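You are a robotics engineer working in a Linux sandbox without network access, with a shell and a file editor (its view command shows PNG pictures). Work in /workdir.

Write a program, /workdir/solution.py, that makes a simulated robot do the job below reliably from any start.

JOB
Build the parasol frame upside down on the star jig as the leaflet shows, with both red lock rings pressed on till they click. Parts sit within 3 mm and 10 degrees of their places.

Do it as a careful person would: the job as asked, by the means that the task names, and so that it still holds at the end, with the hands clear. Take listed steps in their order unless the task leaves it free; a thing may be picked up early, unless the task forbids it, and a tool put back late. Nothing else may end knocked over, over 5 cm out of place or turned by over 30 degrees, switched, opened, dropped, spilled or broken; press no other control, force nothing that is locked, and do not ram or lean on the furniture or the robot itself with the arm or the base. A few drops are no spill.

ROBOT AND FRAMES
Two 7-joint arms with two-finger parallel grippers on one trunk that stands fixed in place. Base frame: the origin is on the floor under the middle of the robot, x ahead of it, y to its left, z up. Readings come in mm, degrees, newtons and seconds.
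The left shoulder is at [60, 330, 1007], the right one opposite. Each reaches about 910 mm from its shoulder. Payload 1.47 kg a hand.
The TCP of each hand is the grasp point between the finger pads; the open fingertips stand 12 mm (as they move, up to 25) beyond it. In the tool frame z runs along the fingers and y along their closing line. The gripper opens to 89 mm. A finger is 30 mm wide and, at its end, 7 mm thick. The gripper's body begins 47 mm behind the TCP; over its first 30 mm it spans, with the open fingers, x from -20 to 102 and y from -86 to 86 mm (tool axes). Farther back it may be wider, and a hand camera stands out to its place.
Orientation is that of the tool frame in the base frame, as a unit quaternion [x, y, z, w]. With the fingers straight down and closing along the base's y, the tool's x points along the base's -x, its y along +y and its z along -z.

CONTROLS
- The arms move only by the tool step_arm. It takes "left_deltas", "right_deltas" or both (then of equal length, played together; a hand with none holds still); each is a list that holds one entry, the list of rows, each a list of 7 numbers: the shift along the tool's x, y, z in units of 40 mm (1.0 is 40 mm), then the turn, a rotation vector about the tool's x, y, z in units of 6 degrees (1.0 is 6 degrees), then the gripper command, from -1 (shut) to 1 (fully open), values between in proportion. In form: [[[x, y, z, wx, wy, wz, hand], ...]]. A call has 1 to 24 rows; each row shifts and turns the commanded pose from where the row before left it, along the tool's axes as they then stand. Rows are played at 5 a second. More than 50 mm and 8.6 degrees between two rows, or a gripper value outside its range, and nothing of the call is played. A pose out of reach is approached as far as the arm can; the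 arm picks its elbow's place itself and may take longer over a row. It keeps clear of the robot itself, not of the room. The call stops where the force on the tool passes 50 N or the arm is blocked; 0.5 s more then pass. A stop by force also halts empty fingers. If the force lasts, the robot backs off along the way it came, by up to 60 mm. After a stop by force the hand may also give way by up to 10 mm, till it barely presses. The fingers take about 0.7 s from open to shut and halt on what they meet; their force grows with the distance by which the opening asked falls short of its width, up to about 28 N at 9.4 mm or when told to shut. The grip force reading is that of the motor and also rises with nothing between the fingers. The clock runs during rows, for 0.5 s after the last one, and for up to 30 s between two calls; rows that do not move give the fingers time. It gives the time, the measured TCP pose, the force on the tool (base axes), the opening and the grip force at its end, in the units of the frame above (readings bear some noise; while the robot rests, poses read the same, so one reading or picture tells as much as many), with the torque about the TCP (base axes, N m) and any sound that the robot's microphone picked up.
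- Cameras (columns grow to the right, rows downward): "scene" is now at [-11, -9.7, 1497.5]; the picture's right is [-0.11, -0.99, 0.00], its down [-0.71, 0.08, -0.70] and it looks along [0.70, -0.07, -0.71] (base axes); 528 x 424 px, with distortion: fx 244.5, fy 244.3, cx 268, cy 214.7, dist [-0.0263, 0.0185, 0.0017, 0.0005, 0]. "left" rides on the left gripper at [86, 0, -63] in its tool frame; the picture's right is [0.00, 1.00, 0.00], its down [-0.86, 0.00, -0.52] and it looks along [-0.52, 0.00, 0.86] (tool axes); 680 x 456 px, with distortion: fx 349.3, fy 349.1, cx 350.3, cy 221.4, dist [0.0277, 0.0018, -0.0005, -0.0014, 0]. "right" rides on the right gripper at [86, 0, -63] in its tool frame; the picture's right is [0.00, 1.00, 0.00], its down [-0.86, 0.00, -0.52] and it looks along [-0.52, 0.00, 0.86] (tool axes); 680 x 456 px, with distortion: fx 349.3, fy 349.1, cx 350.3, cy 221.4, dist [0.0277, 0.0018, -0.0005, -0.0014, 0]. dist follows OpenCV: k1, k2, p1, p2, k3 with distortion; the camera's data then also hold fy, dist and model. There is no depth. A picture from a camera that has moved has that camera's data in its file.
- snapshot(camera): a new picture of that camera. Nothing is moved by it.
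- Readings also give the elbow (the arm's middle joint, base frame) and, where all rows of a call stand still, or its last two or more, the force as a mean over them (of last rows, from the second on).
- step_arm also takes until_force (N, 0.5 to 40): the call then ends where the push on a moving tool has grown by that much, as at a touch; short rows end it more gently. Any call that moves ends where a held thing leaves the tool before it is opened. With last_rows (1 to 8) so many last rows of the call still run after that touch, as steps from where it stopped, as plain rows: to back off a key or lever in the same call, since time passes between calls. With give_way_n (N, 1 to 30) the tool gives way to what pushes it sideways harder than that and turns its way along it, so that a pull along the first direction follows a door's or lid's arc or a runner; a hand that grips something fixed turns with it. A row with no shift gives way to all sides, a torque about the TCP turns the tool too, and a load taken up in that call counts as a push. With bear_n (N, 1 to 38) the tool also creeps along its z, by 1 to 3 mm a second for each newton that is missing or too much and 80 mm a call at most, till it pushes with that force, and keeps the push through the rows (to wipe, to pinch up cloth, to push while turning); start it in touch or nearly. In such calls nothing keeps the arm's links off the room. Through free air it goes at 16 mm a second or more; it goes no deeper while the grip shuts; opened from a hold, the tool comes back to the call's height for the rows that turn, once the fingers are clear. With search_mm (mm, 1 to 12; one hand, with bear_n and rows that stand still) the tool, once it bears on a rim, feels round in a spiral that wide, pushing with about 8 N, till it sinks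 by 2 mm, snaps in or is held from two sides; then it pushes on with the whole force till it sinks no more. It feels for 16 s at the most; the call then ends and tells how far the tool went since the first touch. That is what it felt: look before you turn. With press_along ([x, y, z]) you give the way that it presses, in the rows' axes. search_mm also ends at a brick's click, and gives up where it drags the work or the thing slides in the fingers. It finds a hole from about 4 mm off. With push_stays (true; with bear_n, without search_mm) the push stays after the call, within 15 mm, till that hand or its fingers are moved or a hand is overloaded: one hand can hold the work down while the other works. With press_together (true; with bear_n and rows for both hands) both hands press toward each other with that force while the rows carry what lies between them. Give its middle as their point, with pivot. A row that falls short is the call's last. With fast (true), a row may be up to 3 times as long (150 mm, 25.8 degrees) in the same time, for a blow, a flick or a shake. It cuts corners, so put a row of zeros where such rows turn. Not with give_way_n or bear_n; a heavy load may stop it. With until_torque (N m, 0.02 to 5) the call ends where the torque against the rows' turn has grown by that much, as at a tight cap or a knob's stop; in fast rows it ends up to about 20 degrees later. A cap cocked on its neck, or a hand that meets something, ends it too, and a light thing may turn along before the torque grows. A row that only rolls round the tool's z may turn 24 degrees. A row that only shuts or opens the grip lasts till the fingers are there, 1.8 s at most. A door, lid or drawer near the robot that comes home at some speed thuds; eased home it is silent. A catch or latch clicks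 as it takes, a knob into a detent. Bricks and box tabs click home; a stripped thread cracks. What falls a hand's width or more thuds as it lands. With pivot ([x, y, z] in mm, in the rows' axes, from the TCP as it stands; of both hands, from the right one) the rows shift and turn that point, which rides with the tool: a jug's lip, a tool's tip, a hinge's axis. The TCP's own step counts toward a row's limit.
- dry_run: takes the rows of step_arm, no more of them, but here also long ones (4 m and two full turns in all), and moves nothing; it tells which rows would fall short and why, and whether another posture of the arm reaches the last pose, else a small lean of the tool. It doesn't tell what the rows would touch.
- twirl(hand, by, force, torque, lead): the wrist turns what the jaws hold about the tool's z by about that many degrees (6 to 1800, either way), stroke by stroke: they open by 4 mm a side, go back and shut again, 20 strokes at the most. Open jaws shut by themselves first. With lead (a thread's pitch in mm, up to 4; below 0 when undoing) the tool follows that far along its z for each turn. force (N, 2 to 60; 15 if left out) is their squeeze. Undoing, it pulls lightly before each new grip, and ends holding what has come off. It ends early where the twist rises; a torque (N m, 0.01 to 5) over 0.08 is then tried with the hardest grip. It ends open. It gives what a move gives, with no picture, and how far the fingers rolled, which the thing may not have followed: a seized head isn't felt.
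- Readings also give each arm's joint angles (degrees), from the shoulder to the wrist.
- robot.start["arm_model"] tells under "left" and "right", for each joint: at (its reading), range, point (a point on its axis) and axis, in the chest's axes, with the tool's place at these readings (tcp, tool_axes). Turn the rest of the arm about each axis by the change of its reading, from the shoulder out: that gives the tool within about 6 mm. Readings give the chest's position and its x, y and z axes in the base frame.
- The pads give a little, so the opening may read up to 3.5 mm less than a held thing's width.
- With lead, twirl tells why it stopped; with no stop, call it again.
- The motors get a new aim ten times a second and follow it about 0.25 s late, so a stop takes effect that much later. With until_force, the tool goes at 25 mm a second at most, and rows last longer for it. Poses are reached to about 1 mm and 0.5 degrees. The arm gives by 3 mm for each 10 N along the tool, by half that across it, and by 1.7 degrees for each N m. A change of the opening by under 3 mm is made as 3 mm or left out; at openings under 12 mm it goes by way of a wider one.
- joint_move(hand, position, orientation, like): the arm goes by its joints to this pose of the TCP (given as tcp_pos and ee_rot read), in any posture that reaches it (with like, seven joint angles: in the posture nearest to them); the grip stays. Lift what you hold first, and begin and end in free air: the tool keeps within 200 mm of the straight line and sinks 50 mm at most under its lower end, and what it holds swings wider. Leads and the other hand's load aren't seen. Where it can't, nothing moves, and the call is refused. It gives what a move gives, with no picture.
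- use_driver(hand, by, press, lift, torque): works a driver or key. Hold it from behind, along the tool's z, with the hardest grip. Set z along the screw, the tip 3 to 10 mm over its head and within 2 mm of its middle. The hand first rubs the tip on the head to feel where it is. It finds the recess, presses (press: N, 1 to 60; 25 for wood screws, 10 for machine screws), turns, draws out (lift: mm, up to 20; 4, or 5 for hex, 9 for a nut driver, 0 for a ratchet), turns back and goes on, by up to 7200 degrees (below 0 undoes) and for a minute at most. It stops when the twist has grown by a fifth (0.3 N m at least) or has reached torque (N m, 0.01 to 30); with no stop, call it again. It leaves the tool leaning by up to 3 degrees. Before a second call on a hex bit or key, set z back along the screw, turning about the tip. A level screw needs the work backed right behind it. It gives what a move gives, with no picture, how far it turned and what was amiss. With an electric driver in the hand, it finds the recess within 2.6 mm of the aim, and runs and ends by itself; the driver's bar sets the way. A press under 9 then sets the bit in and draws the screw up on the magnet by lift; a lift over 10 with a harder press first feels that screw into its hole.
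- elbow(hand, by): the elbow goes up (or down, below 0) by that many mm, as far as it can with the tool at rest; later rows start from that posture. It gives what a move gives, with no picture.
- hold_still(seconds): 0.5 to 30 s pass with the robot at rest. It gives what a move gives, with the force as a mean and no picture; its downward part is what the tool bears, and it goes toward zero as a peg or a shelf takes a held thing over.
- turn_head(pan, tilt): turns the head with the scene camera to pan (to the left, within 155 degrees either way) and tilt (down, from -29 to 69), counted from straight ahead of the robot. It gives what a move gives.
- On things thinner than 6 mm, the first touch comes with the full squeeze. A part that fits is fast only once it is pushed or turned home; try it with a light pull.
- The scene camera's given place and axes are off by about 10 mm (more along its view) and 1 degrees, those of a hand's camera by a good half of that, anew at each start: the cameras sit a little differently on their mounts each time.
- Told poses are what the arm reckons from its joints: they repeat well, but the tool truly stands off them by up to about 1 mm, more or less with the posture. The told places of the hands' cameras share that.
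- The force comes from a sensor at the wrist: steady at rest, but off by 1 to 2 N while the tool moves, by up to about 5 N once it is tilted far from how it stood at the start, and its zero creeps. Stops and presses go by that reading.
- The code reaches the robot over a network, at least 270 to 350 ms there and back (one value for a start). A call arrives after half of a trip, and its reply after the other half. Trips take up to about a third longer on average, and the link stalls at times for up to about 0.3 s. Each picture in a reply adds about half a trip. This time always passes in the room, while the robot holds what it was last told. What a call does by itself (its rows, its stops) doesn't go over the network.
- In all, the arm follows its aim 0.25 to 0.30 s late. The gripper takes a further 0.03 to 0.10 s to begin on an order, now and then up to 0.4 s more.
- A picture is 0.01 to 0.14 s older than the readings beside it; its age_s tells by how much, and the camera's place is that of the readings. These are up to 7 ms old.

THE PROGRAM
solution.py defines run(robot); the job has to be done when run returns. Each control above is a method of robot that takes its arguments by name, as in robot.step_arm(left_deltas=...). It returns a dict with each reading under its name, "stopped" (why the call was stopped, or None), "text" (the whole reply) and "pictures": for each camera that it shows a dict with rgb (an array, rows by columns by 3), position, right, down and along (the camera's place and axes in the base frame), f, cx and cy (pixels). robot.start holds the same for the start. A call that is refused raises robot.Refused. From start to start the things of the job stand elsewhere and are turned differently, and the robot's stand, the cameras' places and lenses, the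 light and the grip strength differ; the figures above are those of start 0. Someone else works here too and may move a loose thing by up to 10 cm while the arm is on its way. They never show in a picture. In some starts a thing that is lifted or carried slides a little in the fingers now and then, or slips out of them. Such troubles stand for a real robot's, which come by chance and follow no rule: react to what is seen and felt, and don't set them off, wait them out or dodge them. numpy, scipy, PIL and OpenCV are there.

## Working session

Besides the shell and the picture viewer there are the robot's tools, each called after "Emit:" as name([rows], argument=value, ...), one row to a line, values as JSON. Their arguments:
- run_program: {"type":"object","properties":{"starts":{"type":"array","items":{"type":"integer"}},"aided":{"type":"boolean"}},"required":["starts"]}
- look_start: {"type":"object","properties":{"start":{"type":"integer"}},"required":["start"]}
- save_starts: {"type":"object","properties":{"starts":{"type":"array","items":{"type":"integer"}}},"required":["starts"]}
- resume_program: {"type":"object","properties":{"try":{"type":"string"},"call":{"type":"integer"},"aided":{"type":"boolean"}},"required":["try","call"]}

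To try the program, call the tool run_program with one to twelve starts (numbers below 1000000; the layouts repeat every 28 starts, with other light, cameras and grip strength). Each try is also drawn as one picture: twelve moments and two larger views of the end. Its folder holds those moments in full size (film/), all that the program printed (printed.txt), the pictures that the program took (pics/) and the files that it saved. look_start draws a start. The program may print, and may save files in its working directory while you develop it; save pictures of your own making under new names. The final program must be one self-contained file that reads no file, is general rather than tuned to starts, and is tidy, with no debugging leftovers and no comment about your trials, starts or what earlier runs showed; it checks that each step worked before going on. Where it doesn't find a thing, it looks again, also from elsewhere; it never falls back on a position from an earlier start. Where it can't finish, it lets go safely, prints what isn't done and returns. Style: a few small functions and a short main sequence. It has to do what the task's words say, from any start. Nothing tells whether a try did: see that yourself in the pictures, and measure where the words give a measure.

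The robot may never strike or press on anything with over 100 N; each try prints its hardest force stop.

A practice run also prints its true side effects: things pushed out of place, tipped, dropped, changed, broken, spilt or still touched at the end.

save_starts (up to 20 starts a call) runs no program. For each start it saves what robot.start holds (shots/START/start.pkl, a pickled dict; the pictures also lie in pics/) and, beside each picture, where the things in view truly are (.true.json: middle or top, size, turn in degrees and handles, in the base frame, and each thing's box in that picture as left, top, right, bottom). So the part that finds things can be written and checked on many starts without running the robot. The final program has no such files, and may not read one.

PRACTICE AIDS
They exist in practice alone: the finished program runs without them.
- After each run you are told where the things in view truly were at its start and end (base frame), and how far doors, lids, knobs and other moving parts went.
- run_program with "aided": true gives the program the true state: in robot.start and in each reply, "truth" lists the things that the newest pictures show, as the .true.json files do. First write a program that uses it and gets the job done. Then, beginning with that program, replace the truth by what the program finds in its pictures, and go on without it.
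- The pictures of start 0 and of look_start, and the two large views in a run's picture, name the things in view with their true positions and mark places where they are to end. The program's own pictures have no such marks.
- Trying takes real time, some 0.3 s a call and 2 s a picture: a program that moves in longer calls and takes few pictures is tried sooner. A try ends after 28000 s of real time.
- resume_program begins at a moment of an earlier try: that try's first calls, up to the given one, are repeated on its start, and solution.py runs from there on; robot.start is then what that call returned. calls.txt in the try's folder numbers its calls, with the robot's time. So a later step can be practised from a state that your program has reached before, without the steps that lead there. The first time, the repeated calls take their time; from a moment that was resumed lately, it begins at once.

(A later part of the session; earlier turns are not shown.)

Emit:
run_program(starts=[0,1,3,4,7,12,15,19,21,22], aided=true)

```text
start 0: the program ran to its end; ended at 494 s after 246 calls; force stops 0; side effects: none; picture: runs/053_start0/film.png
truly, at the start (base frame, mm): star jig middle [615.0, -65.0, 797.0], turned -90.0 degrees; wide notch middle [452.0, 213.0, 750.0], turned 8.0 degrees; wide runner middle [688.0, -441.0, 767.0], turned 123.0 degrees; curved rib middle [630.0, 266.0, 785.0], turned 1.0 degrees; silver stretcher middle [621.0, -293.0, 761.0], turned -9.0 degrees; curved rib middle [631.0, 240.0, 785.0], turned 1.0 degrees; silver stretcher middle [617.0, -318.0, 761.0], turned -9.0 degrees; curved rib middle [631.0, 214.0, 785.0], turned 1.0 degrees; silver stretcher middle [613.0, -344.0, 761.0], turned -9.0 degrees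; curved rib middle [631.0, 188.0, 785.0], turned 1.0 degrees; silver stretcher middle [609.0, -370.0, 761.0], turned -9.0 degrees; curved rib middle [631.0, 162.0, 785.0], turned 1.0 degrees; silver stretcher middle [605.0, -395.0, 761.0], turned -9.0 degrees; curved rib middle [632.0, 136.0, 785.0], turned 1.0 degrees; silver stretcher middle [601.0, -421.0, 761.0], turned -9.0 degrees; red lock ring middle [505.0, 289.0, 751.0], turned 98.0 degrees
truly, at the end (base frame, mm): star jig middle [615.0, -65.0, 797.0], turned -90.0 degrees; wide notch middle [615.0, -65.0, 770.0], turned -90.0 degrees; wide runner middle [688.0, -441.0, 767.0], turned 123.0 degrees; curved rib middle [545.0, -20.0, 799.0], turned 147.0 degrees; silver stretcher middle [621.0, -293.0, 761.0], turned -9.0 degrees; curved rib middle [534.0, -103.0, 763.0], turned -156.0 degrees; curved rib middle [611.0, 25.0, 763.0], turned 93.0 degrees; curved rib middle [614.0, -150.0, 792.0], turned -90.0 degrees; curved rib middle [687.0, -104.0, 798.0], turned -28.0 degrees; curved rib middle [685.0, -20.0, 798.0], turned 33.0 degrees; red lock ring middle [504.0, 289.0, 751.0], turned 98.0 degrees; red lock ring middle [505.0, -300.0, 753.0], turned -99.0 degrees; curved rib holder middle [600.0, 202.0, 775.0], turned -89.0 degrees; stretcher holder middle [592.0, -354.0, 752.0], turned -99.0 degrees; parasol leaflet middle [936.0, -126.0, 873.0], turned -80.0 degrees

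start 1: the program ran to its end; ended at 511 s after 246 calls; force stops 0; side effects: none; picture: runs/053_start1/film.png
truly, at the start (base frame, mm): star jig middle [565.0, -65.0, 797.0], turned -90.0 degrees; wide notch middle [436.0, 311.0, 759.0], turned 59.0 degrees; wide runner middle [426.0, -471.0, 758.0], turned 50.0 degrees; curved rib middle [563.0, 311.0, 785.0], turned 7.0 degrees; silver stretcher middle [562.0, -269.0, 761.0], turned 2.0 degrees; curved rib middle [566.0, 286.0, 785.0], turned 7.0 degrees; silver stretcher middle [562.0, -295.0, 761.0], turned 2.0 degrees; curved rib middle [569.0, 260.0, 785.0], turned 7.0 degrees; silver stretcher middle [563.0, -321.0, 761.0], turned 2.0 degrees; curved rib middle [573.0, 234.0, 785.0], turned 7.0 degrees; silver stretcher middle [564.0, -347.0, 761.0], turned 2.0 degrees; curved rib middle [576.0, 208.0, 785.0], turned 7.0 degrees; silver stretcher middle [565.0, -373.0, 761.0], turned 2.0 degrees; curved rib middle [579.0, 182.0, 785.0], turned 7.0 degrees; silver stretcher middle [566.0, -399.0, 761.0], turned 2.0 degrees; red lock ring middle [443.0, 248.0, 753.0], turned 73.0 degrees
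truly, at the end (base frame, mm): star jig middle [565.0, -65.0, 797.0], turned -90.0 degrees; wide notch middle [565.0, -64.0, 770.0], turned -33.0 degrees; wide runner middle [426.0, -471.0, 758.0], turned 50.0 degrees; curved rib middle [491.0, -15.0, 763.0], turned 146.0 degrees; silver stretcher middle [562.0, -269.0, 761.0], turned 2.0 degrees; curved rib middle [490.0, -114.0, 763.0], turned -145.0 degrees; curved rib middle [565.0, 21.0, 792.0], turned 90.0 degrees; curved rib middle [562.0, -149.0, 795.0], turned -87.0 degrees; curved rib middle [638.0, -107.0, 792.0], turned -30.0 degrees; curved rib middle [639.0, -23.0, 792.0], turned 30.0 degrees; red lock ring middle [442.0, 248.0, 753.0], turned 73.0 degrees; red lock ring middle [471.0, -268.0, 753.0], turned -7.0 degrees; curved rib holder middle [541.0, 243.0, 775.0], turned -83.0 degrees; stretcher holder middle [545.0, -335.0, 752.0], turned -88.0 degrees; parasol leaflet middle [906.0, -79.0, 873.0], turned -90.0 degrees

start 3: the program ran to its end; ended at 455 s after 215 calls; force stops 0; side effects: none; picture: runs/053_start3/film.png
truly, at the start (base frame, mm): star jig middle [565.0, -115.0, 797.0], turned -90.0 degrees; wide notch middle [449.0, 206.0, 759.0], turned -90.0 degrees; wide runner middle [438.0, -409.0, 767.0], turned -128.0 degrees; curved rib middle [574.0, 232.0, 785.0], turned 0.0 degrees; silver stretcher middle [567.0, -365.0, 761.0], turned -19.0 degrees; curved rib middle [574.0, 206.0, 785.0], turned 0.0 degrees; silver stretcher middle [559.0, -389.0, 761.0], turned -19.0 degrees; curved rib middle [575.0, 180.0, 785.0], turned 0.0 degrees; silver stretcher middle [550.0, -414.0, 761.0], turned -19.0 degrees; curved rib middle [575.0, 154.0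, 785.0], turned 0.0 degrees; silver stretcher middle [542.0, -439.0, 761.0], turned -19.0 degrees; curved rib middle [575.0, 128.0, 785.0], turned 0.0 degrees; silver stretcher middle [534.0, -463.0, 761.0], turned -19.0 degrees; curved rib middle [575.0, 102.0, 785.0], turned 0.0 degrees; silver stretcher middle [525.0, -488.0, 761.0], turned -19.0 degrees; red lock ring middle [565.0, 210.0, 753.0], turned -113.0 degrees
truly, at the end (base frame, mm): star jig middle [565.0, -115.0, 797.0], turned -90.0 degrees; wide notch middle [565.0, -115.0, 770.0], turned -27.0 degrees; wide runner middle [438.0, -409.0, 767.0], turned -128.0 degrees; curved rib middle [491.0, -72.0, 793.0], turned 150.0 degrees; curved rib middle [491.0, -158.0, 792.0], turned -150.0 degrees; curved rib middle [564.0, -30.0, 792.0], turned 90.0 degrees; curved rib middle [565.0, -200.0, 792.0], turned -90.0 degrees; curved rib middle [635.0, -158.0, 798.0], turned -33.0 degrees; silver stretcher middle [534.0, -463.0, 761.0], turned -19.0 degrees; curved rib middle [638.0, -72.0, 792.0], turned 30.0 degrees; silver stretcher middle [525.0, -488.0, 761.0], turned -19.0 degrees; red lock ring middle [565.0, 212.0, 753.0], turned -112.0 degrees; red lock ring middle [419.0, -328.0, 750.0], turned 90.0 degrees; curved rib holder middle [544.0, 168.0, 775.0], turned -89.0 degrees; stretcher holder middle [528.0, -420.0, 752.0], turned -109.0 degrees; parasol leaflet middle [881.0, -202.0, 873.0], turned -96.0 degrees

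start 4: the program ran to its end; ended at 451 s after 220 calls; force stops 0; side effects: none; picture: runs/053_start4/film.png
truly, at the start (base frame, mm): star jig middle [515.0, -65.0, 797.0], turned -90.0 degrees; wide notch middle [351.0, 175.0, 750.0], turned -161.0 degrees; wide runner middle [339.0, -421.0, 758.0], turned -64.0 degrees; curved rib middle [525.0, 290.0, 785.0], turned 0.0 degrees; silver stretcher middle [571.0, -322.0, 761.0], turned -16.0 degrees; curved rib middle [525.0, 264.0, 785.0], turned 0.0 degrees; silver stretcher middle [564.0, -347.0, 761.0], turned -16.0 degrees; curved rib middle [525.0, 238.0, 785.0], turned 0.0 degrees; silver stretcher middle [557.0, -372.0, 761.0], turned -16.0 degrees; curved rib middle [525.0, 212.0, 785.0], turned 0.0 degrees; silver stretcher middle [551.0, -397.0, 761.0], turned -16.0 degrees; curved rib middle [525.0, 186.0, 785.0], turned 0.0 degrees; silver stretcher middle [544.0, -422.0, 761.0], turned -16.0 degrees; curved rib middle [525.0, 160.0, 785.0], turned 0.0 degrees; silver stretcher middle [537.0, -447.0, 761.0], turned -16.0 degrees; red lock ring middle [524.0, 174.0, 753.0], turned 110.0 degrees
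truly, at the end (base frame, mm): star jig middle [515.0, -65.0, 797.0], turned -90.0 degrees; wide notch middle [515.0, -65.0, 770.0], turned -149.0 degrees; wide runner middle [339.0, -421.0, 758.0], turned -64.0 degrees; curved rib middle [441.0, -22.0, 792.0], turned 150.0 degrees; curved rib middle [433.0, -102.0, 763.0], turned -157.0 degrees; curved rib middle [515.0, 20.0, 792.0], turned 90.0 degrees; curved rib middle [515.0, -150.0, 792.0], turned -90.0 degrees; curved rib middle [588.0, -107.0, 792.0], turned -30.0 degrees; curved rib middle [588.0, -22.0, 792.0], turned 30.0 degrees; silver stretcher middle [537.0, -447.0, 761.0], turned -16.0 degrees; red lock ring middle [524.0, 175.0, 753.0], turned 110.0 degrees; red lock ring middle [447.0, -295.0, 753.0], turned -15.0 degrees; curved rib holder middle [495.0, 226.0, 775.0], turned -90.0 degrees; parasol leaflet middle [773.0, -31.0, 873.0], turned -91.0 degrees; stretcher holder middle [536.0, -379.0, 752.0], turned -106.0 degrees

start 7: the program ran to its end; ended at 443 s after 208 calls; force stops 0; side effects: none; picture: runs/053_start7/film.png
truly, at the start (base frame, mm): star jig middle [615.0, -65.0, 797.0], turned -90.0 degrees; wide notch middle [451.0, 327.0, 750.0], turned -169.0 degrees; wide runner middle [534.0, -463.0, 758.0], turned 72.0 degrees; curved rib middle [622.0, 269.0, 785.0], turned -3.0 degrees; silver stretcher middle [633.0, -272.0, 761.0], turned 2.0 degrees; curved rib middle [621.0, 243.0, 785.0], turned -3.0 degrees; silver stretcher middle [634.0, -298.0, 761.0], turned 2.0 degrees; curved rib middle [619.0, 217.0, 785.0], turned -3.0 degrees; silver stretcher middle [635.0, -324.0, 761.0], turned 2.0 degrees; curved rib middle [618.0, 191.0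, 785.0], turned -3.0 degrees; silver stretcher middle [636.0, -350.0, 761.0], turned 2.0 degrees; curved rib middle [616.0, 165.0, 785.0], turned -3.0 degrees; silver stretcher middle [637.0, -376.0, 761.0], turned 2.0 degrees; curved rib middle [615.0, 139.0, 785.0], turned -3.0 degrees; silver stretcher middle [638.0, -402.0, 761.0], turned 2.0 degrees; red lock ring middle [626.0, 252.0, 753.0], turned -141.0 degrees
truly, at the end (base frame, mm): star jig middle [615.0, -65.0, 797.0], turned -90.0 degrees; wide notch middle [615.0, -65.0, 770.0], turned 91.0 degrees; wide runner middle [534.0, -463.0, 758.0], turned 72.0 degrees; curved rib middle [621.0, 271.0, 785.0], turned -3.0 degrees; silver stretcher middle [633.0, -272.0, 761.0], turned 2.0 degrees; curved rib middle [541.0, -23.0, 793.0], turned 150.0 degrees; curved rib middle [541.0, -107.0, 792.0], turned -150.0 degrees; curved rib middle [608.0, 25.0, 763.0], turned 95.0 degrees; curved rib middle [688.0, -107.0, 792.0], turned -30.0 degrees; curved rib middle [688.0, -22.0, 792.0], turned 30.0 degrees; red lock ring middle [625.0, 255.0, 753.0], turned -140.0 degrees; red lock ring middle [488.0, -302.0, 752.0], turned -118.0 degrees; curved rib holder middle [588.0, 208.0, 775.0], turned -93.0 degrees; stretcher holder middle [617.0, -338.0, 752.0], turned -88.0 degrees; parasol leaflet middle [937.0, -156.0, 873.0], turned -90.0 degrees

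start 12: the program ran to its end; ended at 419 s after 186 calls; force stops 0; side effects: none; picture: runs/053_start12/film.png
truly, at the start (base frame, mm): star jig middle [565.0, 35.0, 797.0], turned -90.0 degrees; wide notch middle [402.0, 360.0, 750.0], turned -37.0 degrees; wide runner middle [407.0, -345.0, 762.0], turned -113.0 degrees; curved rib middle [575.0, 390.0, 785.0], turned 0.0 degrees; silver stretcher middle [584.0, -225.0, 761.0], turned -13.0 degrees; curved rib middle [575.0, 364.0, 785.0], turned 0.0 degrees; silver stretcher middle [579.0, -250.0, 761.0], turned -13.0 degrees; curved rib middle [575.0, 338.0, 785.0], turned 0.0 degrees; silver stretcher middle [573.0, -275.0, 761.0], turned -13.0 degrees; curved rib middle [575.0, 312.0, 785.0], turned 0.0 degrees; silver stretcher middle [567.0, -301.0, 761.0], turned -13.0 degrees; curved rib middle [575.0, 286.0, 785.0], turned 0.0 degrees; silver stretcher middle [561.0, -326.0, 761.0], turned -13.0 degrees; curved rib middle [575.0, 260.0, 785.0], turned 0.0 degrees; silver stretcher middle [556.0, -351.0, 761.0], turned -13.0 degrees; red lock ring middle [450.0, 285.0, 753.0], turned -90.0 degrees
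truly, at the end (base frame, mm): star jig middle [565.0, 35.0, 797.0], turned -90.0 degrees; wide notch middle [565.0, 35.0, 770.0], turned -149.0 degrees; wide runner middle [407.0, -345.0, 762.0], turned -113.0 degrees; curved rib middle [575.0, 313.0, 785.0], turned 0.0 degrees; curved rib middle [491.0, 77.0, 792.0], turned 150.0 degrees; curved rib middle [639.0, 78.0, 793.0], turned 30.0 degrees; red lock ring middle [450.0, 285.0, 753.0], turned -90.0 degrees; red lock ring middle [461.0, -200.0, 753.0], turned 179.0 degrees; curved rib holder middle [545.0, 326.0, 775.0], turned -90.0 degrees; stretcher holder middle [552.0, -284.0, 752.0], turned -103.0 degrees; parasol leaflet middle [887.0, -8.0, 873.0], turned -100.0 degrees

start 15: the program ran to its end; ended at 455 s after 221 calls; force stops 0; side effects: none; picture: runs/053_start15/film.png
truly, at the start (base frame, mm): star jig middle [565.0, 35.0, 797.0], turned -90.0 degrees; wide notch middle [398.0, 410.0, 753.0], turned 95.0 degrees; wide runner middle [474.0, -370.0, 758.0], turned 72.0 degrees; curved rib middle [566.0, 409.0, 785.0], turned 0.0 degrees; silver stretcher middle [570.0, -176.0, 761.0], turned -2.0 degrees; curved rib middle [566.0, 383.0, 785.0], turned 0.0 degrees; silver stretcher middle [569.0, -202.0, 761.0], turned -2.0 degrees; curved rib middle [566.0, 357.0, 785.0], turned 0.0 degrees; silver stretcher middle [567.0, -228.0, 761.0], turned -2.0 degrees; curved rib middle [566.0, 331.0, 785.0], turned 0.0 degrees; silver stretcher middle [566.0, -254.0, 761.0], turned -2.0 degrees; curved rib middle [567.0, 305.0, 785.0], turned 0.0 degrees; silver stretcher middle [565.0, -280.0, 761.0], turned -2.0 degrees; curved rib middle [567.0, 279.0, 785.0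], turned 0.0 degrees; silver stretcher middle [564.0, -306.0, 761.0], turned -2.0 degrees; red lock ring middle [441.0, 303.0, 753.0], turned -90.0 degrees
truly, at the end (base frame, mm): star jig middle [565.0, 35.0, 797.0], turned -90.0 degrees; wide notch middle [565.0, 35.0, 770.0], turned -91.0 degrees; wide runner middle [474.0, -370.0, 758.0], turned 72.0 degrees; silver stretcher middle [570.0, -176.0, 761.0], turned -2.0 degrees; curved rib middle [491.0, 78.0, 793.0], turned 150.0 degrees; silver stretcher middle [569.0, -202.0, 761.0], turned -2.0 degrees; curved rib middle [491.0, -7.0, 792.0], turned -150.0 degrees; curved rib middle [542.0, 123.0, 760.0], turned 93.0 degrees; curved rib middle [638.0, -3.0, 798.0], turned -27.0 degrees; curved rib middle [639.0, 78.0, 792.0], turned 30.0 degrees; red lock ring middle [441.0, 305.0, 753.0], turned -89.0 degrees; red lock ring middle [649.0, -177.0, 753.0], turned -17.0 degrees; curved rib holder middle [535.0, 347.0, 775.0], turned -89.0 degrees; stretcher holder middle [548.0, -241.0, 752.0], turned -92.0 degrees; parasol leaflet middle [908.0, 38.0, 873.0], turned -93.0 degrees

start 19: the program ran to its end; ended at 463 s after 217 calls; force stops 0; side effects: none; picture: runs/053_start19/film.png
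truly, at the start (base frame, mm): star jig middle [565.0, 85.0, 797.0], turned -90.0 degrees; wide notch middle [415.0, 428.0, 756.0], turned 106.0 degrees; wide runner middle [438.0, -192.0, 767.0], turned 87.0 degrees; curved rib middle [578.0, 430.0, 785.0], turned -4.0 degrees; silver stretcher middle [539.0, -136.0, 761.0], turned 3.0 degrees; curved rib middle [576.0, 404.0, 785.0], turned -4.0 degrees; silver stretcher middle [541.0, -162.0, 761.0], turned 3.0 degrees; curved rib middle [574.0, 378.0, 785.0], turned -4.0 degrees; silver stretcher middle [542.0, -188.0, 761.0], turned 3.0 degrees; curved rib middle [572.0, 353.0, 785.0], turned -4.0 degrees; silver stretcher middle [544.0, -213.0, 761.0], turned 3.0 degrees; curved rib middle [570.0, 327.0, 785.0], turned -4.0 degrees; silver stretcher middle [545.0, -239.0, 761.0], turned 3.0 degrees; curved rib middle [568.0, 301.0, 785.0], turned -4.0 degrees; silver stretcher middle [546.0, -265.0, 761.0], turned 3.0 degrees; red lock ring middle [572.0, 320.0, 753.0], turned 12.0 degrees
truly, at the end (base frame, mm): star jig middle [565.0, 85.0, 797.0], turned -90.0 degrees; wide notch middle [565.0, 85.0, 770.0], turned -89.0 degrees; wide runner middle [438.0, -192.0, 767.0], turned 87.0 degrees; curved rib middle [491.0, 128.0, 793.0], turned 149.0 degrees; silver stretcher middle [539.0, -136.0, 761.0], turned 3.0 degrees; curved rib middle [492.0, 46.0, 799.0], turned -152.0 degrees; silver stretcher middle [541.0, -162.0, 761.0], turned 3.0 degrees; curved rib middle [559.0, 175.0, 763.0], turned 94.0 degrees; curved rib middle [565.0, 0.0, 792.0], turned -90.0 degrees; curved rib middle [639.0, 43.0, 792.0], turned -30.0 degrees; silver stretcher middle [545.0, -239.0, 761.0], turned 3.0 degrees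; curved rib middle [638.0, 128.0, 792.0], turned 30.0 degrees; silver stretcher middle [546.0, -265.0, 761.0], turned 3.0 degrees; red lock ring middle [572.0, 321.0, 753.0], turned 12.0 degrees; red lock ring middle [437.0, -135.0, 753.0], turned -112.0 degrees; curved rib holder middle [543.0, 368.0, 775.0], turned -94.0 degrees

start 21: the program ran to its end; ended at 426 s after 210 calls; force stops 0; side effects: none; picture: runs/053_start21/film.png
truly, at the start (base frame, mm): star jig middle [565.0, -15.0, 797.0], turned -90.0 degrees; wide notch middle [423.0, 258.0, 759.0], turned 152.0 degrees; wide runner middle [639.0, -420.0, 758.0], turned 52.0 degrees; curved rib middle [575.0, 316.0, 785.0], turned -4.0 degrees; silver stretcher middle [538.0, -237.0, 761.0], turned -1.0 degrees; curved rib middle [574.0, 290.0, 785.0], turned -4.0 degrees; silver stretcher middle [537.0, -263.0, 761.0], turned -1.0 degrees; curved rib middle [572.0, 264.0, 785.0], turned -4.0 degrees; silver stretcher middle [537.0, -289.0, 761.0], turned -1.0 degrees; curved rib middle [570.0, 238.0, 785.0], turned -4.0 degrees; silver stretcher middle [536.0, -315.0, 761.0], turned -1.0 degrees; curved rib middle [569.0, 212.0, 785.0], turned -4.0 degrees; silver stretcher middle [535.0, -341.0, 761.0], turned -1.0 degrees; curved rib middle [567.0, 187.0, 785.0], turned -4.0 degrees; silver stretcher middle [535.0, -367.0, 761.0], turned -1.0 degrees; red lock ring middle [578.0, 378.0, 744.0], turned 63.0 degrees
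truly, at the end (base frame, mm): star jig middle [565.0, -15.0, 797.0], turned -90.0 degrees; wide notch middle [565.0, -15.0, 770.0], turned -149.0 degrees; wide runner middle [639.0, -420.0, 758.0], turned 52.0 degrees; silver stretcher middle [538.0, -237.0, 761.0], turned -1.0 degrees; silver stretcher middle [537.0, -263.0, 761.0], turned -1.0 degrees; curved rib middle [491.0, 28.0, 792.0], turned 149.0 degrees; curved rib middle [494.0, -58.0, 799.0], turned -148.0 degrees; silver stretcher middle [536.0, -315.0, 761.0], turned -1.0 degrees; curved rib middle [570.0, 66.0, 794.0], turned 94.0 degrees; silver stretcher middle [535.0, -341.0, 761.0], turned -1.0 degrees; curved rib middle [635.0, 29.0, 798.0], turned 33.0 degrees; silver stretcher middle [535.0, -367.0, 761.0], turned -1.0 degrees; red lock ring middle [578.0, 378.0, 744.0], turned 63.0 degrees; red lock ring middle [439.0, -246.0, 753.0], turned 149.0 degrees; curved rib holder middle [541.0, 251.0, 775.0], turned -94.0 degrees; stretcher holder middle [518.0, -302.0, 752.0], turned -91.0 degrees

start 22: the program ran to its end; ended at 425 s after 207 calls; force stops 0; side effects: none; picture: runs/053_start22/film.png
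truly, at the start (base frame, mm): star jig middle [615.0, -15.0, 797.0], turned -90.0 degrees; wide notch middle [451.0, 230.0, 750.0], turned 123.0 degrees; wide runner middle [442.0, -353.0, 758.0], turned -115.0 degrees; curved rib middle [625.0, 340.0, 785.0], turned 0.0 degrees; silver stretcher middle [626.0, -235.0, 761.0], turned 5.0 degrees; curved rib middle [625.0, 314.0, 785.0], turned 0.0 degrees; silver stretcher middle [628.0, -261.0, 761.0], turned 5.0 degrees; curved rib middle [625.0, 288.0, 785.0], turned 0.0 degrees; silver stretcher middle [630.0, -287.0, 761.0], turned 5.0 degrees; curved rib middle [625.0, 262.0, 785.0], turned 0.0 degrees; silver stretcher middle [632.0, -313.0, 761.0], turned 5.0 degrees; curved rib middle [625.0, 236.0, 785.0], turned 0.0 degrees; silver stretcher middle [635.0, -339.0, 761.0], turned 5.0 degrees; curved rib middle [625.0, 210.0, 785.0], turned 0.0 degrees; silver stretcher middle [637.0, -365.0, 761.0], turned 5.0 degrees; red lock ring middle [620.0, 232.0, 753.0], turned -92.0 degrees
truly, at the end (base frame, mm): star jig middle [615.0, -15.0, 797.0], turned -90.0 degrees; wide notch middle [616.0, -15.0, 770.0], turned 29.0 degrees; wide runner middle [442.0, -353.0, 758.0], turned -115.0 degrees; curved rib middle [624.0, 342.0, 785.0], turned 0.0 degrees; silver stretcher middle [626.0, -235.0, 761.0], turned 5.0 degrees; curved rib middle [545.0, 28.0, 798.0], turned 148.0 degrees; silver stretcher middle [628.0, -261.0, 761.0], turned 5.0 degrees; curved rib middle [541.0, -57.0, 792.0], turned -150.0 degrees; curved rib middle [618.0, 68.0, 799.0], turned 88.0 degrees; curved rib middle [695.0, -55.0, 763.0], turned -26.0 degrees; curved rib middle [696.0, 23.0, 763.0], turned 24.0 degrees; red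 lock ring middle [619.0, 234.0, 753.0], turned -91.0 degrees; red lock ring middle [534.0, -251.0, 753.0], turned 95.0 degrees; curved rib holder middle [594.0, 277.0, 775.0], turned -90.0 degrees; stretcher holder middle [613.0, -302.0, 752.0], turned -85.0 degrees; parasol leaflet middle [909.0, -28.0, 873.0], turned -99.0 degrees
```

```bash
cd /workdir; ls runs | tail -20; grep -h "TRIAL\|SKIP" runs/053_*/log.txt | sort
```

```text
051_start62
051_start63
051_start64
051_start69
051_start74
051_start79
051_start80
051_start82
051_start83
052_start74
053_start0
053_start1
053_start12
053_start15
053_start19
053_start21
053_start22
053_start3
053_start4
053_start7
SKIP the jig is not where it was
SKIP the jig is not where it was
SKIP the jig is not where it was
SKIP the jig is not where it was
SKIP the jig is not where it was
SKIP the jig is not where it was
SKIP the jig is not where it was
SKIP the jig is not where it was
SKIP the jig is not where it was
TRIAL 26 -5 -3 y -1.7 tilt 5 [2]
TRIAL 26 -5 -3 y -2.2 tilt 4 [4]
TRIAL 26 -5 -3 y -3.7 tilt 4 [1]
TRIAL 26 -5 -3 y -3.8 tilt 5 [0]
TRIAL 26 -5 -3 y -5.9 tilt 23 [-3]
TRIAL 26 -5 -3 y -8.1 tilt 22 [-1]
TRIAL 26 -5 -3 y -8.4 tilt 22 [-3]
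TRIAL 26 -5 0 y -7.9 tilt 22 [-2]
TRIAL 26 -5 0 y 1.1 tilt 0 [2]
TRIAL 26 -5 0 y 1.1 tilt 0 [2]
TRIAL 26 -5 0 y 1.2 tilt 0 [1]
TRIAL 26 -5 3 y -0.1 tilt 0 [1]
TRIAL 26 -5 3 y 0.1 tilt 0 [0]
TRIAL 26 -5 3 y 0.4 tilt 0 [4]
TRIAL 26 -5 3 y 0.5 tilt 0 [0]
TRIAL 26 -5 3 y 0.9 tilt 0 [1]
TRIAL 26 -5 3 y 2.6 tilt 5 [5]
TRIAL 26 0 -3 y -0.3 tilt 0 [1]
TRIAL 26 0 -3 y -0.5 tilt 0 [-1]
TRIAL 26 0 -3 y -2.2 tilt 4 [-1]
TRIAL 26 0 -3 y 0.0 tilt 0 [0]
TRIAL 26 0 -3 y 0.2 tilt 0 [2]
TRIAL 26 0 3 y 0.3 tilt 0 [-1]
TRIAL 26 0 3 y 2.6 tilt 4 [0]
TRIAL 26 0 3 y 2.8 tilt 5 [4]
TRIAL 26 5 -3 y -2.3 tilt 2 [5]
TRIAL 26 5 -3 y 0.7 tilt 1 [-2]
TRIAL 26 5 -3 y 1.5 tilt 0 [1]
TRIAL 26 5 0 y -0.4 tilt 0 [0]
TRIAL 26 5 0 y -0.5 tilt 1 [0]
TRIAL 26 5 0 y -0.7 tilt 0 [-3]
TRIAL 26 5 0 y -0.8 tilt 0 [-1]
TRIAL 26 5 0 y -0.8 tilt 0 [1]
TRIAL 26 5 0 y -2.2 tilt 3 [-1]
TRIAL 26 5 0 y 0.2 tilt 0 [-1]
TRIAL 26 5 0 y 0.5 tilt 0 [5]
TRIAL 26 5 0 y 0.6 tilt 5 [-5]
TRIAL 26 5 0 y 1.9 tilt 4 [0]
TRIAL 26 5 3 y 21.2 tilt 53 [4]
TRIAL 26 5 3 y 3.7 tilt 4 [0]
TRIAL 26 5 3 y 3.8 tilt 23 [0]
TRIAL 26 5 3 y 5.5 tilt 23 [1]
TRIAL 26 5 3 y 5.5 tilt 24 [1]
TRIAL 26 5 3 y 5.7 tilt 22 [1]
TRIAL 26 5 3 y 6.7 tilt 22 [1]
TRIAL 32 0 -2 y -0.1 tilt 0 [3]
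TRIAL 32 0 -2 y -0.3 tilt 0 [1]
TRIAL 32 0 -2 y 0.3 tilt 2 [1]
TRIAL 32 0 0 y 0.3 tilt 0 [-1]
TRIAL 32 0 2 y -0.0 tilt 0 [1]
TRIAL 32 0 2 y -0.3 tilt 0 [1]
```

```bash
cd /workdir; cat src/e_rods.py; cat solution.py
```

```text
# ---------------------------------------------------------------- handling ribs and stretchers

PINCH = along_rib(np.array(105))        # about where the pads hold a rib


def rod_seat(part, spoke):
    """A rod's place in the jig's frame."""
    return turn(Z * 60 * spoke) @ shift(10.9, 0, part.hub_height + 7.3) @ turn(Y * part.slope)


def rod_grip(arm, part, pose, spoke):
    """The easiest way to bring a rod to its seat: the hand's pose on it, and how it is tilted when it is let go.

    The hand may cant away from the jig to take a stretcher, which then turns square between the pads.
    """
    if part is RIB:
        grips = [(shift(along_rib(np.array(88 + pitch / 4)) - 9 * Z) @ hand(0, pitch), abs(pitch - 10)) for pitch in range(-10, 31, 5)]
    else:
        grips = [(shift(38, 0, -8) @ hand(0, pitch), abs(pitch - 30)) for pitch in range(20, 51, 5)]
    lifts, cants = (range(2, 27, 6), [0]) if part is RIB else ([2], [0, -10, 10])
    tops, ways = obstacles(arm), []
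    for (grip, lean), lift, roll, cant in itertools.product(grips, lifts, (0, -5, 5), cants):
        grasp, tilt = turn(X * cant) @ grip @ shift(-CORNER), turn(Y * -lift) @ turn(unit(part.end) * roll)
        place = arm.jig @ rod_seat(part, spoke) @ tilt @ grip @ shift(-CORNER)
        strain = max(map(arm.strain, (pose @ grasp, shift(Z * 70) @ pose @ grasp, place, shift(Z * 20) @ place)))
        if strain < 0.97 and clearance(place, part.girth, tops[:1]) > 8:
            crowd = crowding(pose @ grasp, 15, tops[tops[:, 2] > carry(pose @ grasp, CORNER)[2] + 25])
            odd = lift / 10 + abs(roll) / 4 + abs(cant) / 20 + lean / 40
            ways.append((strain ** 2 + odd + crowd + tried(arm, pose @ grasp, 8), grasp, tilt))
    if not ways:
        raise Trouble("its place is out of reach")
    return min(ways, key=lambda way: way[0])[1:]


def racked_rods(arm, part):
    """The poses of the rods that rest in their rack, the nearest to the jig first."""
    arm.robot.tag = "find " + part.name  # dev
    for lookout in arm.rack_at + lookouts(arm):
        rods = find_rods(arm.look_at(lookout, 330), part, arm.jig[2, 3] + part.rest)
        rods = [pose for pose in rods if length(place_of(pose - arm.jig)) > 100]
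        if rods:
            arm.rack_at = [np.mean([carry(pose, part.middle * X) for pose in rods], 0)]
            return sorted(rods, key=lambda pose: length(place_of(pose - arm.jig)))
    raise Trouble("none was found")


def squared(held):
    """A rod's pose in the hand, once the pads have centred it and set it square."""
    return shift(place_of(held) * [1, 0, 1]) @ turn(Y * -bearing(held[::2, 0])) @ turn(X * 180)


def close_on_rod(arm, part, pose):
    """Looks again from just above a rod in its rack. Returns its pose."""
    arm.robot.tag = "pre " + part.name  # dev
    view = arm.look()
    seen = fit_marks([view], part.marks, pose, [4, 4, 0, 0, 0, 3], (7, 4, 2))
    log('pre', six(inv(pose) @ seen), match(view, part, seen))
    if not shown(view, part, seen):
        raise Trouble("it has moved")
    return seen


def off_centre(view, opening):
    """How far the shut fingers stand to one side, by their outline."""
    view.free[:] = 1
    edges = [Marks([(15, side * (opening / 2 + 6.8), z) for z in range(12, 21, 2)], Z, side * Y, darkness, 0.1) for side in (-1, 1)]
    return (inv(view.tool) @ fit_marks([view], edges, view.tool, 2 * np.eye(6)[1], (3, 2)))[1, 3]


def cap_angle(view, pose):
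    """The turn about the fingers' pads that takes a held rib from this pose to where the view shows its cap's tongue."""
    poses = [pose @ shift(Y * aside) for aside in (-0.9, -0.45, 0, 0.45, 0.9)]
    turns = [inv(pose) @ fit_marks([view], [CAP_EDGE], pose, 10 * np.eye(6)[4], (10, 3), PINCH) for pose in poses]
    return sorted(rotation_of(each)[1] for each in turns)[1]


def rod_in_hand(arm, part, taken, first_view, view):
    """Where a rod sits in the fingers now. A rib may have sagged between them since the first view."""
    held = shift(Y * off_centre(view, arm.opening)) @ taken
    sag = cap_angle(view, view.tool @ held) - cap_angle(first_view, first_view.tool @ held) if part is RIB else 0
    log('in hand', held[1, 3], sag)
    return held @ shift(PINCH) @ turn(Y * sag) @ shift(-PINCH) if abs(sag) > 1.2 else held


def hooked(arm, out):
    """Whether the held rod's pin withstands a light pull outwards."""
    seated, free = arm.aim, arm.force
    for way in (3.2, 4.4, 5.6):
        arm.go(shift(way * out) @ seated, step=1.2)
        pull = (free - arm.force) @ out
        if pull > 2.3:
            break
    log('  pull', pull, way)
    arm.go(seated, step=5)
    return pull > 2.3


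def lay(arm, part, held, seat, out):
    """Lowers the held rod into the slot over its seat. A hub that has turned is met where it is, and turned back."""
    swing = -arm.hub_yaw * 15 / part.end[0] if abs(arm.hub_yaw) > 3.5 else 0
    askew = seat @ shift(part.end) @ turn(Z * swing) @ shift(-part.end)
    F = seat  # dev
    arm.go(shift(Z * 10.5 + 1.5 * out) @ askew @ inv(held), step=10)
    arm.settle(shift(Z * 7.5) @ askew @ inv(held), place_of(held))
    log('  pin ', place_of(arm.pose @ held - F) @ np.c_[out, np.cross(Z, out), Z], arm.force, swing)
    arm.feel(shift(-13 * Z) @ arm.aim, 4, step=1.2)
    log('  down', place_of(arm.pose @ held - F) @ np.c_[out, np.cross(Z, out), Z], arm.force)
    if swing:
        arm.go(seat @ inv(askew) @ arm.aim, step=1)


def insert(arm, part, taken, first_view, spoke, tilt):
    """Carries the held rod to its spoke, lays it in, a little aside each time till its pin is hooked, and lets go."""
    arm.robot.tag = f"high {part.name} {spoke}"  # dev
    seat = rod_seat(part, spoke) @ tilt
    arm.travel(arm.aloft(arm.jig @ seat @ inv(taken)))
    out, across = (sight_jig(arm, arm.look()) @ turn(Z * 60 * spoke))[:3, :2].T
    for aside in (0 * out, -2 * out, 2 * out, 1.5 * across, -1.5 * across, -4 * out, 4 * out, 0 * out):
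        arm.go(shift(Z * (30 if part is RIB else 21) + 1.5 * out) @ arm.jig @ seat @ inv(taken), step=30)
        arm.robot.tag, arm.robot.extra = f"inhand {part.name} {spoke}", dict(held=taken, S=seat)  # dev
        view = arm.look()
        jig = sight_jig(arm, view)
        held = rod_in_hand(arm, part, taken, first_view, view)
        steeper = turn(Y * min(rotation_of(inv(taken) @ held)[1], 0))       # spares the hand a turn
        lay(arm, part, held, shift(aside) @ jig @ seat @ steeper, out)
        if hooked(arm, out):
            break
    arm.fingers(13)
    arm.lift(40)


def bring_rod(arm, part, spoke, astray):
    """Takes a rod from the rack, or the one that lies astray on the spoke, and lays it in."""
    pose = racked_rods(arm, part)[0] if astray is None else astray
    grasp, tilt = rod_grip(arm, part, pose, spoke)
    log('plan', six(grasp), six(tilt))
    arm.grip = 32 if astray is None else 15
    arm.travel(shift(Z * 45) @ pose @ grasp)
    if astray is None:
        pose = close_on_rod(arm, part, pose)
    arm.grip = 15
    shut_on(arm, part.girth, pose @ grasp, 2)
    taken = squared(inv(arm.taken_at) @ pose)
    arm.robot.tag, arm.robot.extra = f"shut {part.name} {spoke}", dict(held=taken)  # dev
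    first_view = arm.look()
    first_view.free[:] = 1
    if astray is not None and pose[2, 3] < arm.jig[2, 3] + part.hub_height:
        arm.go(arm.jig @ shift(8 * SPOKES[spoke, 0]) @ inv(arm.jig) @ arm.aim, step=4)      # out from under the hub
    arm.lift(60)
    insert(arm, part, taken, first_view, spoke, tilt)


def centre_rib(arm, spoke):
    """Draws a rib that has caught on a prong of its fork onto the line, between fingers that do not quite shut."""
    tops = obstacles(arm)
    tops = tops[tops[:, 2] > arm.jig[2, 3] + 60]
    ways = [(arm.jig @ rod_seat(RIB, spoke) @ shift(along_rib(np.array(x))) @ hand(yaw, pitch) @ shift(-CORNER), abs(yaw))
            for x in (95, 100) for yaw in range(-30, 31, 10) for pitch in range(10, 61, 5)]
    ways = [way for way in ways if arm.strain(way[0]) < 0.97 and clearance(way[0], 20, tops) > 3]
    if not ways:
        raise Trouble("it has caught on its fork, out of reach")
    pose, askew = min(ways, key=lambda way: arm.strain(way[0]) + way[1] / 10 + crowding(way[0], 20, tops))
    log('centre', six(inv(arm.jig @ rod_seat(RIB, spoke)) @ pose), askew)
    arm.grip = 20
    arm.travel(shift(Z * 25) @ pose)
    if arm.feel(pose, 3, step=3) < 6:
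        arm.fingers(4 + askew / 4)
        arm.fingers(20)
    arm.lift(40)


def off_line(view, seat):
    """Whether the view from above shows a rib's outer part beside the line."""
    aside = misses(view, seat, sight(view, seat, [OUTER_SHAFT], 10))
    return len(aside) > 4 and abs(np.median(aside)) > 2


def spoke_views(arm, part, spoke):
    """Looks down on a spoke from above and from either side. The views come in the jig's frame."""
    arm.robot.tag = f"after {part.name} {spoke}"  # dev
    seat = arm.jig @ rod_seat(part, spoke)
    middle, across = carry(seat, 35 * X), seat[:3, 1]
    for aside in np.array([0, 80, -80]) * np.copysign(1, across @ (arm.shoulder - middle)):
        view = arm.look_at(middle + aside * across - abs(aside) / 3 * heading(arm.azimuth(middle)), 225)
        view.camera = inv(sight_jig(arm, view)) @ view.camera
        yield view


def on_spoke(arm, part, spoke):
    """Whether a rod sits where it belongs; and its pose, if there is one on this spoke at all. Notes how the hub has turned."""
    seat, views = rod_seat(part, spoke), []
    for view in spoke_views(arm, part, spoke):
        if part is RIB and not views and off_line(view, seat):
            centre_rib(arm, spoke)
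            raise Trouble("it had caught on its fork")
        views.append(view)
        pose = fit_marks(views, part.laid, seat, [4, 0, 0, 0, 5, 3], (7, 4, 2), part.end)
        shares = [agreeing(view, pose, part.laid, 1) / sum(len(marks.points) for marks in part.laid) for view in views]
        home = (sum(share > 0.35 for share in shares) > 1 and (abs(place_of(inv(seat) @ pose)) < 3.3).all()
                and any(agreeing(view, pose, part.far_marks, 1.5) for view in views))
        log('on_spoke', place_of(inv(seat) @ pose), np.array(shares), [agreeing(view, pose, part.far_marks, 1.5) for view in views])
        if home:
            break
    arm.hub_yaw = wrap(bearing(fit_on_post(views, np.eye(4), part.hub, part.hub_height, 0)[0][:, 0]), 60)
    log('hub_yaw', arm.hub_yaw)
    return home, arm.jig @ pose if max(shares) > 0.45 and length(place_of(pose - seat)) < 25 else None
import sys; sys.path.insert(0,'/workdir')
from dev import *
def run(robot):
    R=Dev(robot); R.last_step=1; go(R)
    L=Arm(R,'left'); Rt=Arm(R,'right'); n,ds=pickle.load(open('notch.ck','rb')); L.__dict__.update(ds[0]); L.read(R.last) ; L.aim=L.pose; L.grip=OPEN
    rng=np.random.default_rng(int(abs(robot.start['left_tcp_pos'][0])*10))
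    conds=[(26,0,-3),(26,0,3),(26,-5,0),(26,5,0),(26,-5,3),(26,5,-3),(32,0,0),(26,-5,-3),(26,5,3),(32,0,2),(32,0,-2)]
    for spoke in (0,5,4,1,3,2):
        lift,roll,off=conds[rng.integers(len(conds))]
        def rod_grip(arm,part,pose,spoke):
            ways=[]; tops=obstacles(arm)
            tilt=turn(Z*np.degrees(off/100))@turn(Y*-lift)@turn(unit(part.end)*roll)
            for pitch in range(-10,31,5):
                grip=shift(along_rib(np.array(88+pitch/4))-9*Z)@hand(0,pitch)@shift(-CORNER)
                place=arm.jig@rod_seat(part,spoke)@tilt@grip
                strain=max(map(arm.strain,(pose@grip,shift(Z*70)@pose@grip,place,shift(Z*20)@place)))
                if strain<.97 and clearance(place,3,tops[:1])>8: ways.append((strain**2+abs(pitch-30)/30,grip,tilt))
            if not ways: raise Trouble('reach')
            return min(ways,key=lambda w:w[0])[1:]
        sol.rod_grip=rod_grip
        try:
            bring_rod(L,RIB,spoke,None)
            v=next(spoke_views(L,RIB,spoke)); F=L.jig@turn(Z*60*spoke); t=tr(R,'curved rib',carry(F,[85,0,40]))[0]
            aim=[x for x in views('.',f'inhand rib {spoke}')][-1]
            log('TRIAL',lift,roll,off,'y',carry(inv(F),t[0])[1].round(1),'tilt',t[2],R.hubs())
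        except Trouble as e:
            log('SKIP',e); let_go(L)
```

```bash
cd /workdir; for d in runs/053_*; do echo $d; grep -h "TRIAL\|SKIP" $d/log.txt | cut -c1-60; done; cat src/f_main.py
```

```text
runs/053_start0
TRIAL 26 0 3 y 2.6 tilt 4 [0]
TRIAL 26 -5 3 y 2.6 tilt 5 [5]
TRIAL 26 5 0 y -0.7 tilt 0 [-3]
TRIAL 26 5 3 y 3.8 tilt 23 [0]
TRIAL 26 -5 0 y -7.9 tilt 22 [-2]
TRIAL 26 -5 -3 y -3.8 tilt 5 [0]
runs/053_start1
TRIAL 26 -5 3 y 0.1 tilt 0 [0]
TRIAL 26 5 0 y 0.5 tilt 0 [5]
TRIAL 26 5 -3 y -2.3 tilt 2 [5]
TRIAL 26 5 0 y 0.6 tilt 5 [-5]
TRIAL 26 5 3 y 5.5 tilt 24 [1]
TRIAL 26 -5 -3 y -5.9 tilt 23 [-3]
runs/053_start12
TRIAL 26 -5 3 y 0.4 tilt 0 [4]
SKIP the jig is not where it was
SKIP the jig is not where it was
SKIP the jig is not where it was
SKIP the jig is not where it was
TRIAL 26 -5 3 y 0.9 tilt 0 [1]
runs/053_start15
TRIAL 26 5 0 y -0.5 tilt 1 [0]
TRIAL 26 0 3 y 2.8 tilt 5 [4]
SKIP the jig is not where it was
TRIAL 26 5 3 y 21.2 tilt 53 [4]
TRIAL 26 5 -3 y 0.7 tilt 1 [-2]
TRIAL 32 0 0 y 0.3 tilt 0 [-1]
runs/053_start19
TRIAL 26 0 -3 y -0.3 tilt 0 [1]
TRIAL 26 5 0 y -0.8 tilt 0 [1]
TRIAL 26 -5 0 y 1.1 tilt 0 [2]
TRIAL 26 5 3 y 5.7 tilt 22 [1]
TRIAL 26 -5 -3 y -1.7 tilt 5 [2]
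TRIAL 32 0 -2 y 0.3 tilt 2 [1]
runs/053_start21
TRIAL 26 5 3 y 3.7 tilt 4 [0]
SKIP the jig is not where it was
SKIP the jig is not where it was
TRIAL 26 5 0 y -2.2 tilt 3 [-1]
TRIAL 26 5 0 y 1.9 tilt 4 [0]
TRIAL 32 0 2 y -0.0 tilt 0 [1]
runs/053_start22
TRIAL 26 -5 -3 y -8.1 tilt 22 [-1]
TRIAL 26 5 3 y 5.5 tilt 23 [1]
SKIP the jig is not where it was
TRIAL 26 -5 -3 y -3.7 tilt 4 [1]
TRIAL 26 0 3 y 0.3 tilt 0 [-1]
TRIAL 26 0 -3 y -2.2 tilt 4 [-1]
runs/053_start3
TRIAL 26 0 -3 y 0.0 tilt 0 [0]
TRIAL 26 -5 -3 y -2.2 tilt 4 [4]
TRIAL 26 -5 3 y 0.5 tilt 0 [0]
TRIAL 26 0 -3 y -0.5 tilt 0 [-1]
TRIAL 26 -5 0 y 1.1 tilt 0 [2]
TRIAL 32 0 -2 y -0.1 tilt 0 [3]
runs/053_start4
TRIAL 26 0 -3 y 0.2 tilt 0 [2]
TRIAL 26 5 0 y -0.4 tilt 0 [0]
TRIAL 26 5 0 y 0.2 tilt 0 [-1]
TRIAL 26 -5 3 y -0.1 tilt 0 [1]
TRIAL 26 -5 -3 y -8.4 tilt 22 [-3]
TRIAL 32 0 2 y -0.3 tilt 0 [1]
runs/053_start7
TRIAL 26 -5 0 y 1.2 tilt 0 [1]
TRIAL 26 5 -3 y 1.5 tilt 0 [1]
SKIP the jig is not where it was
TRIAL 26 5 3 y 6.7 tilt 22 [1]
TRIAL 26 5 0 y -0.8 tilt 0 [-1]
TRIAL 32 0 -2 y -0.3 tilt 0 [1]
# ---------------------------------------------------------------- the job

def let_go(arm):
    """Puts back what the hand still holds, opens it and lifts it clear."""
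    if arm.grip == 0 and arm.opening > 0.8:
        with contextlib.suppress(Trouble, arm.robot.Refused):
            arm.travel(shift(Z * 30) @ arm.taken_at)
        arm.feel(shift(Z * min(arm.taken_at[2, 3] - arm.aim[2, 3], 0)) @ arm.aim, 3, step=3)
    arm.fingers(min(max(arm.opening + 10, arm.grip), OPEN))
    arm.reach(arm.aloft(arm.aim), step=20)


def persist(arm, name, attempt, times):
    """Makes the attempt till it works. After a trouble it lets go and makes sure of the jig."""
    for _ in range(times):
        try:
            if attempt():
                return
        except (Trouble, arm.robot.Refused) as trouble:
            print(f"{name}: {trouble}")
            log('TROUBLE', name, trouble)
            let_go(arm)
            try:
                arm.robot.tag = "check"  # dev
                sight_jig(arm, arm.look_at(place_of(arm.jig), 330))
            except Trouble:
                find_jig(arm)
    raise Trouble(f"{name}: no attempt worked")


def install(arm, part, seat):
    """Brings a part to its seat, again and again till it is seen there."""
    bring, inspect = (bring_rod, on_spoke) if isinstance(part, Rod) else (bring_round, on_post)

    def attempt():
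        home, astray = (False, None) if arm.taken_at is None else inspect(arm, part, seat)
        return home or bring(arm, part, seat, astray)

    arm.taken_at = None
    persist(arm, part.name, attempt, 10)


def lock(arm, height):
    persist(arm, "lock ring", lambda: press(arm, height) or True, 3)


def begin(arm, other, rod):
    """Gets the other arm out of the way, and finds the jig and the rack."""
    other.park()
    find_jig(arm)
    rods = racked_rods(arm, rod)
    arm.racked = [carry(pose, rod.rack) for pose in (rods if len(rods) == 6 else racked_rods(arm, rod))]


def steps(arm, other, rod):
    """One tier of the frame, as (what it is, step, its arguments)."""
    hub, height = rod.hub, rod.hub_height
    return [(f"finding the jig with the {arm.side} arm", begin, arm, other, rod), (hub.name, install, arm, hub, height),
            *((f"{rod.name} {spoke + 1}", install, arm, rod, spoke) for spoke in range(6)),
            (f"ring on the {hub.name}", install, arm, RING, height + CROWN), (f"locking the {hub.name}", lock, arm, height + CROWN)]


def run(robot):
    left, right = Arm(robot, "left"), Arm(robot, "right")
    to_do = steps(left, right, RIB) + steps(right, left, STRETCHER)
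    to_do = robot.prepare(to_do, left, right)  # dev
    try:
        while to_do:
            _, step, *arguments = to_do[0]
            step(*arguments)
            robot.done(to_do[0], left, right)  # dev
            to_do.pop(0)
    except (Trouble, robot.Refused) as trouble:
        print(f"Stopped at {trouble}. Not done:", ", ".join(name for name, *_ in to_do))
    for arm in (left, right):
        with contextlib.suppress(Trouble, robot.Refused):
            arm.park()
```

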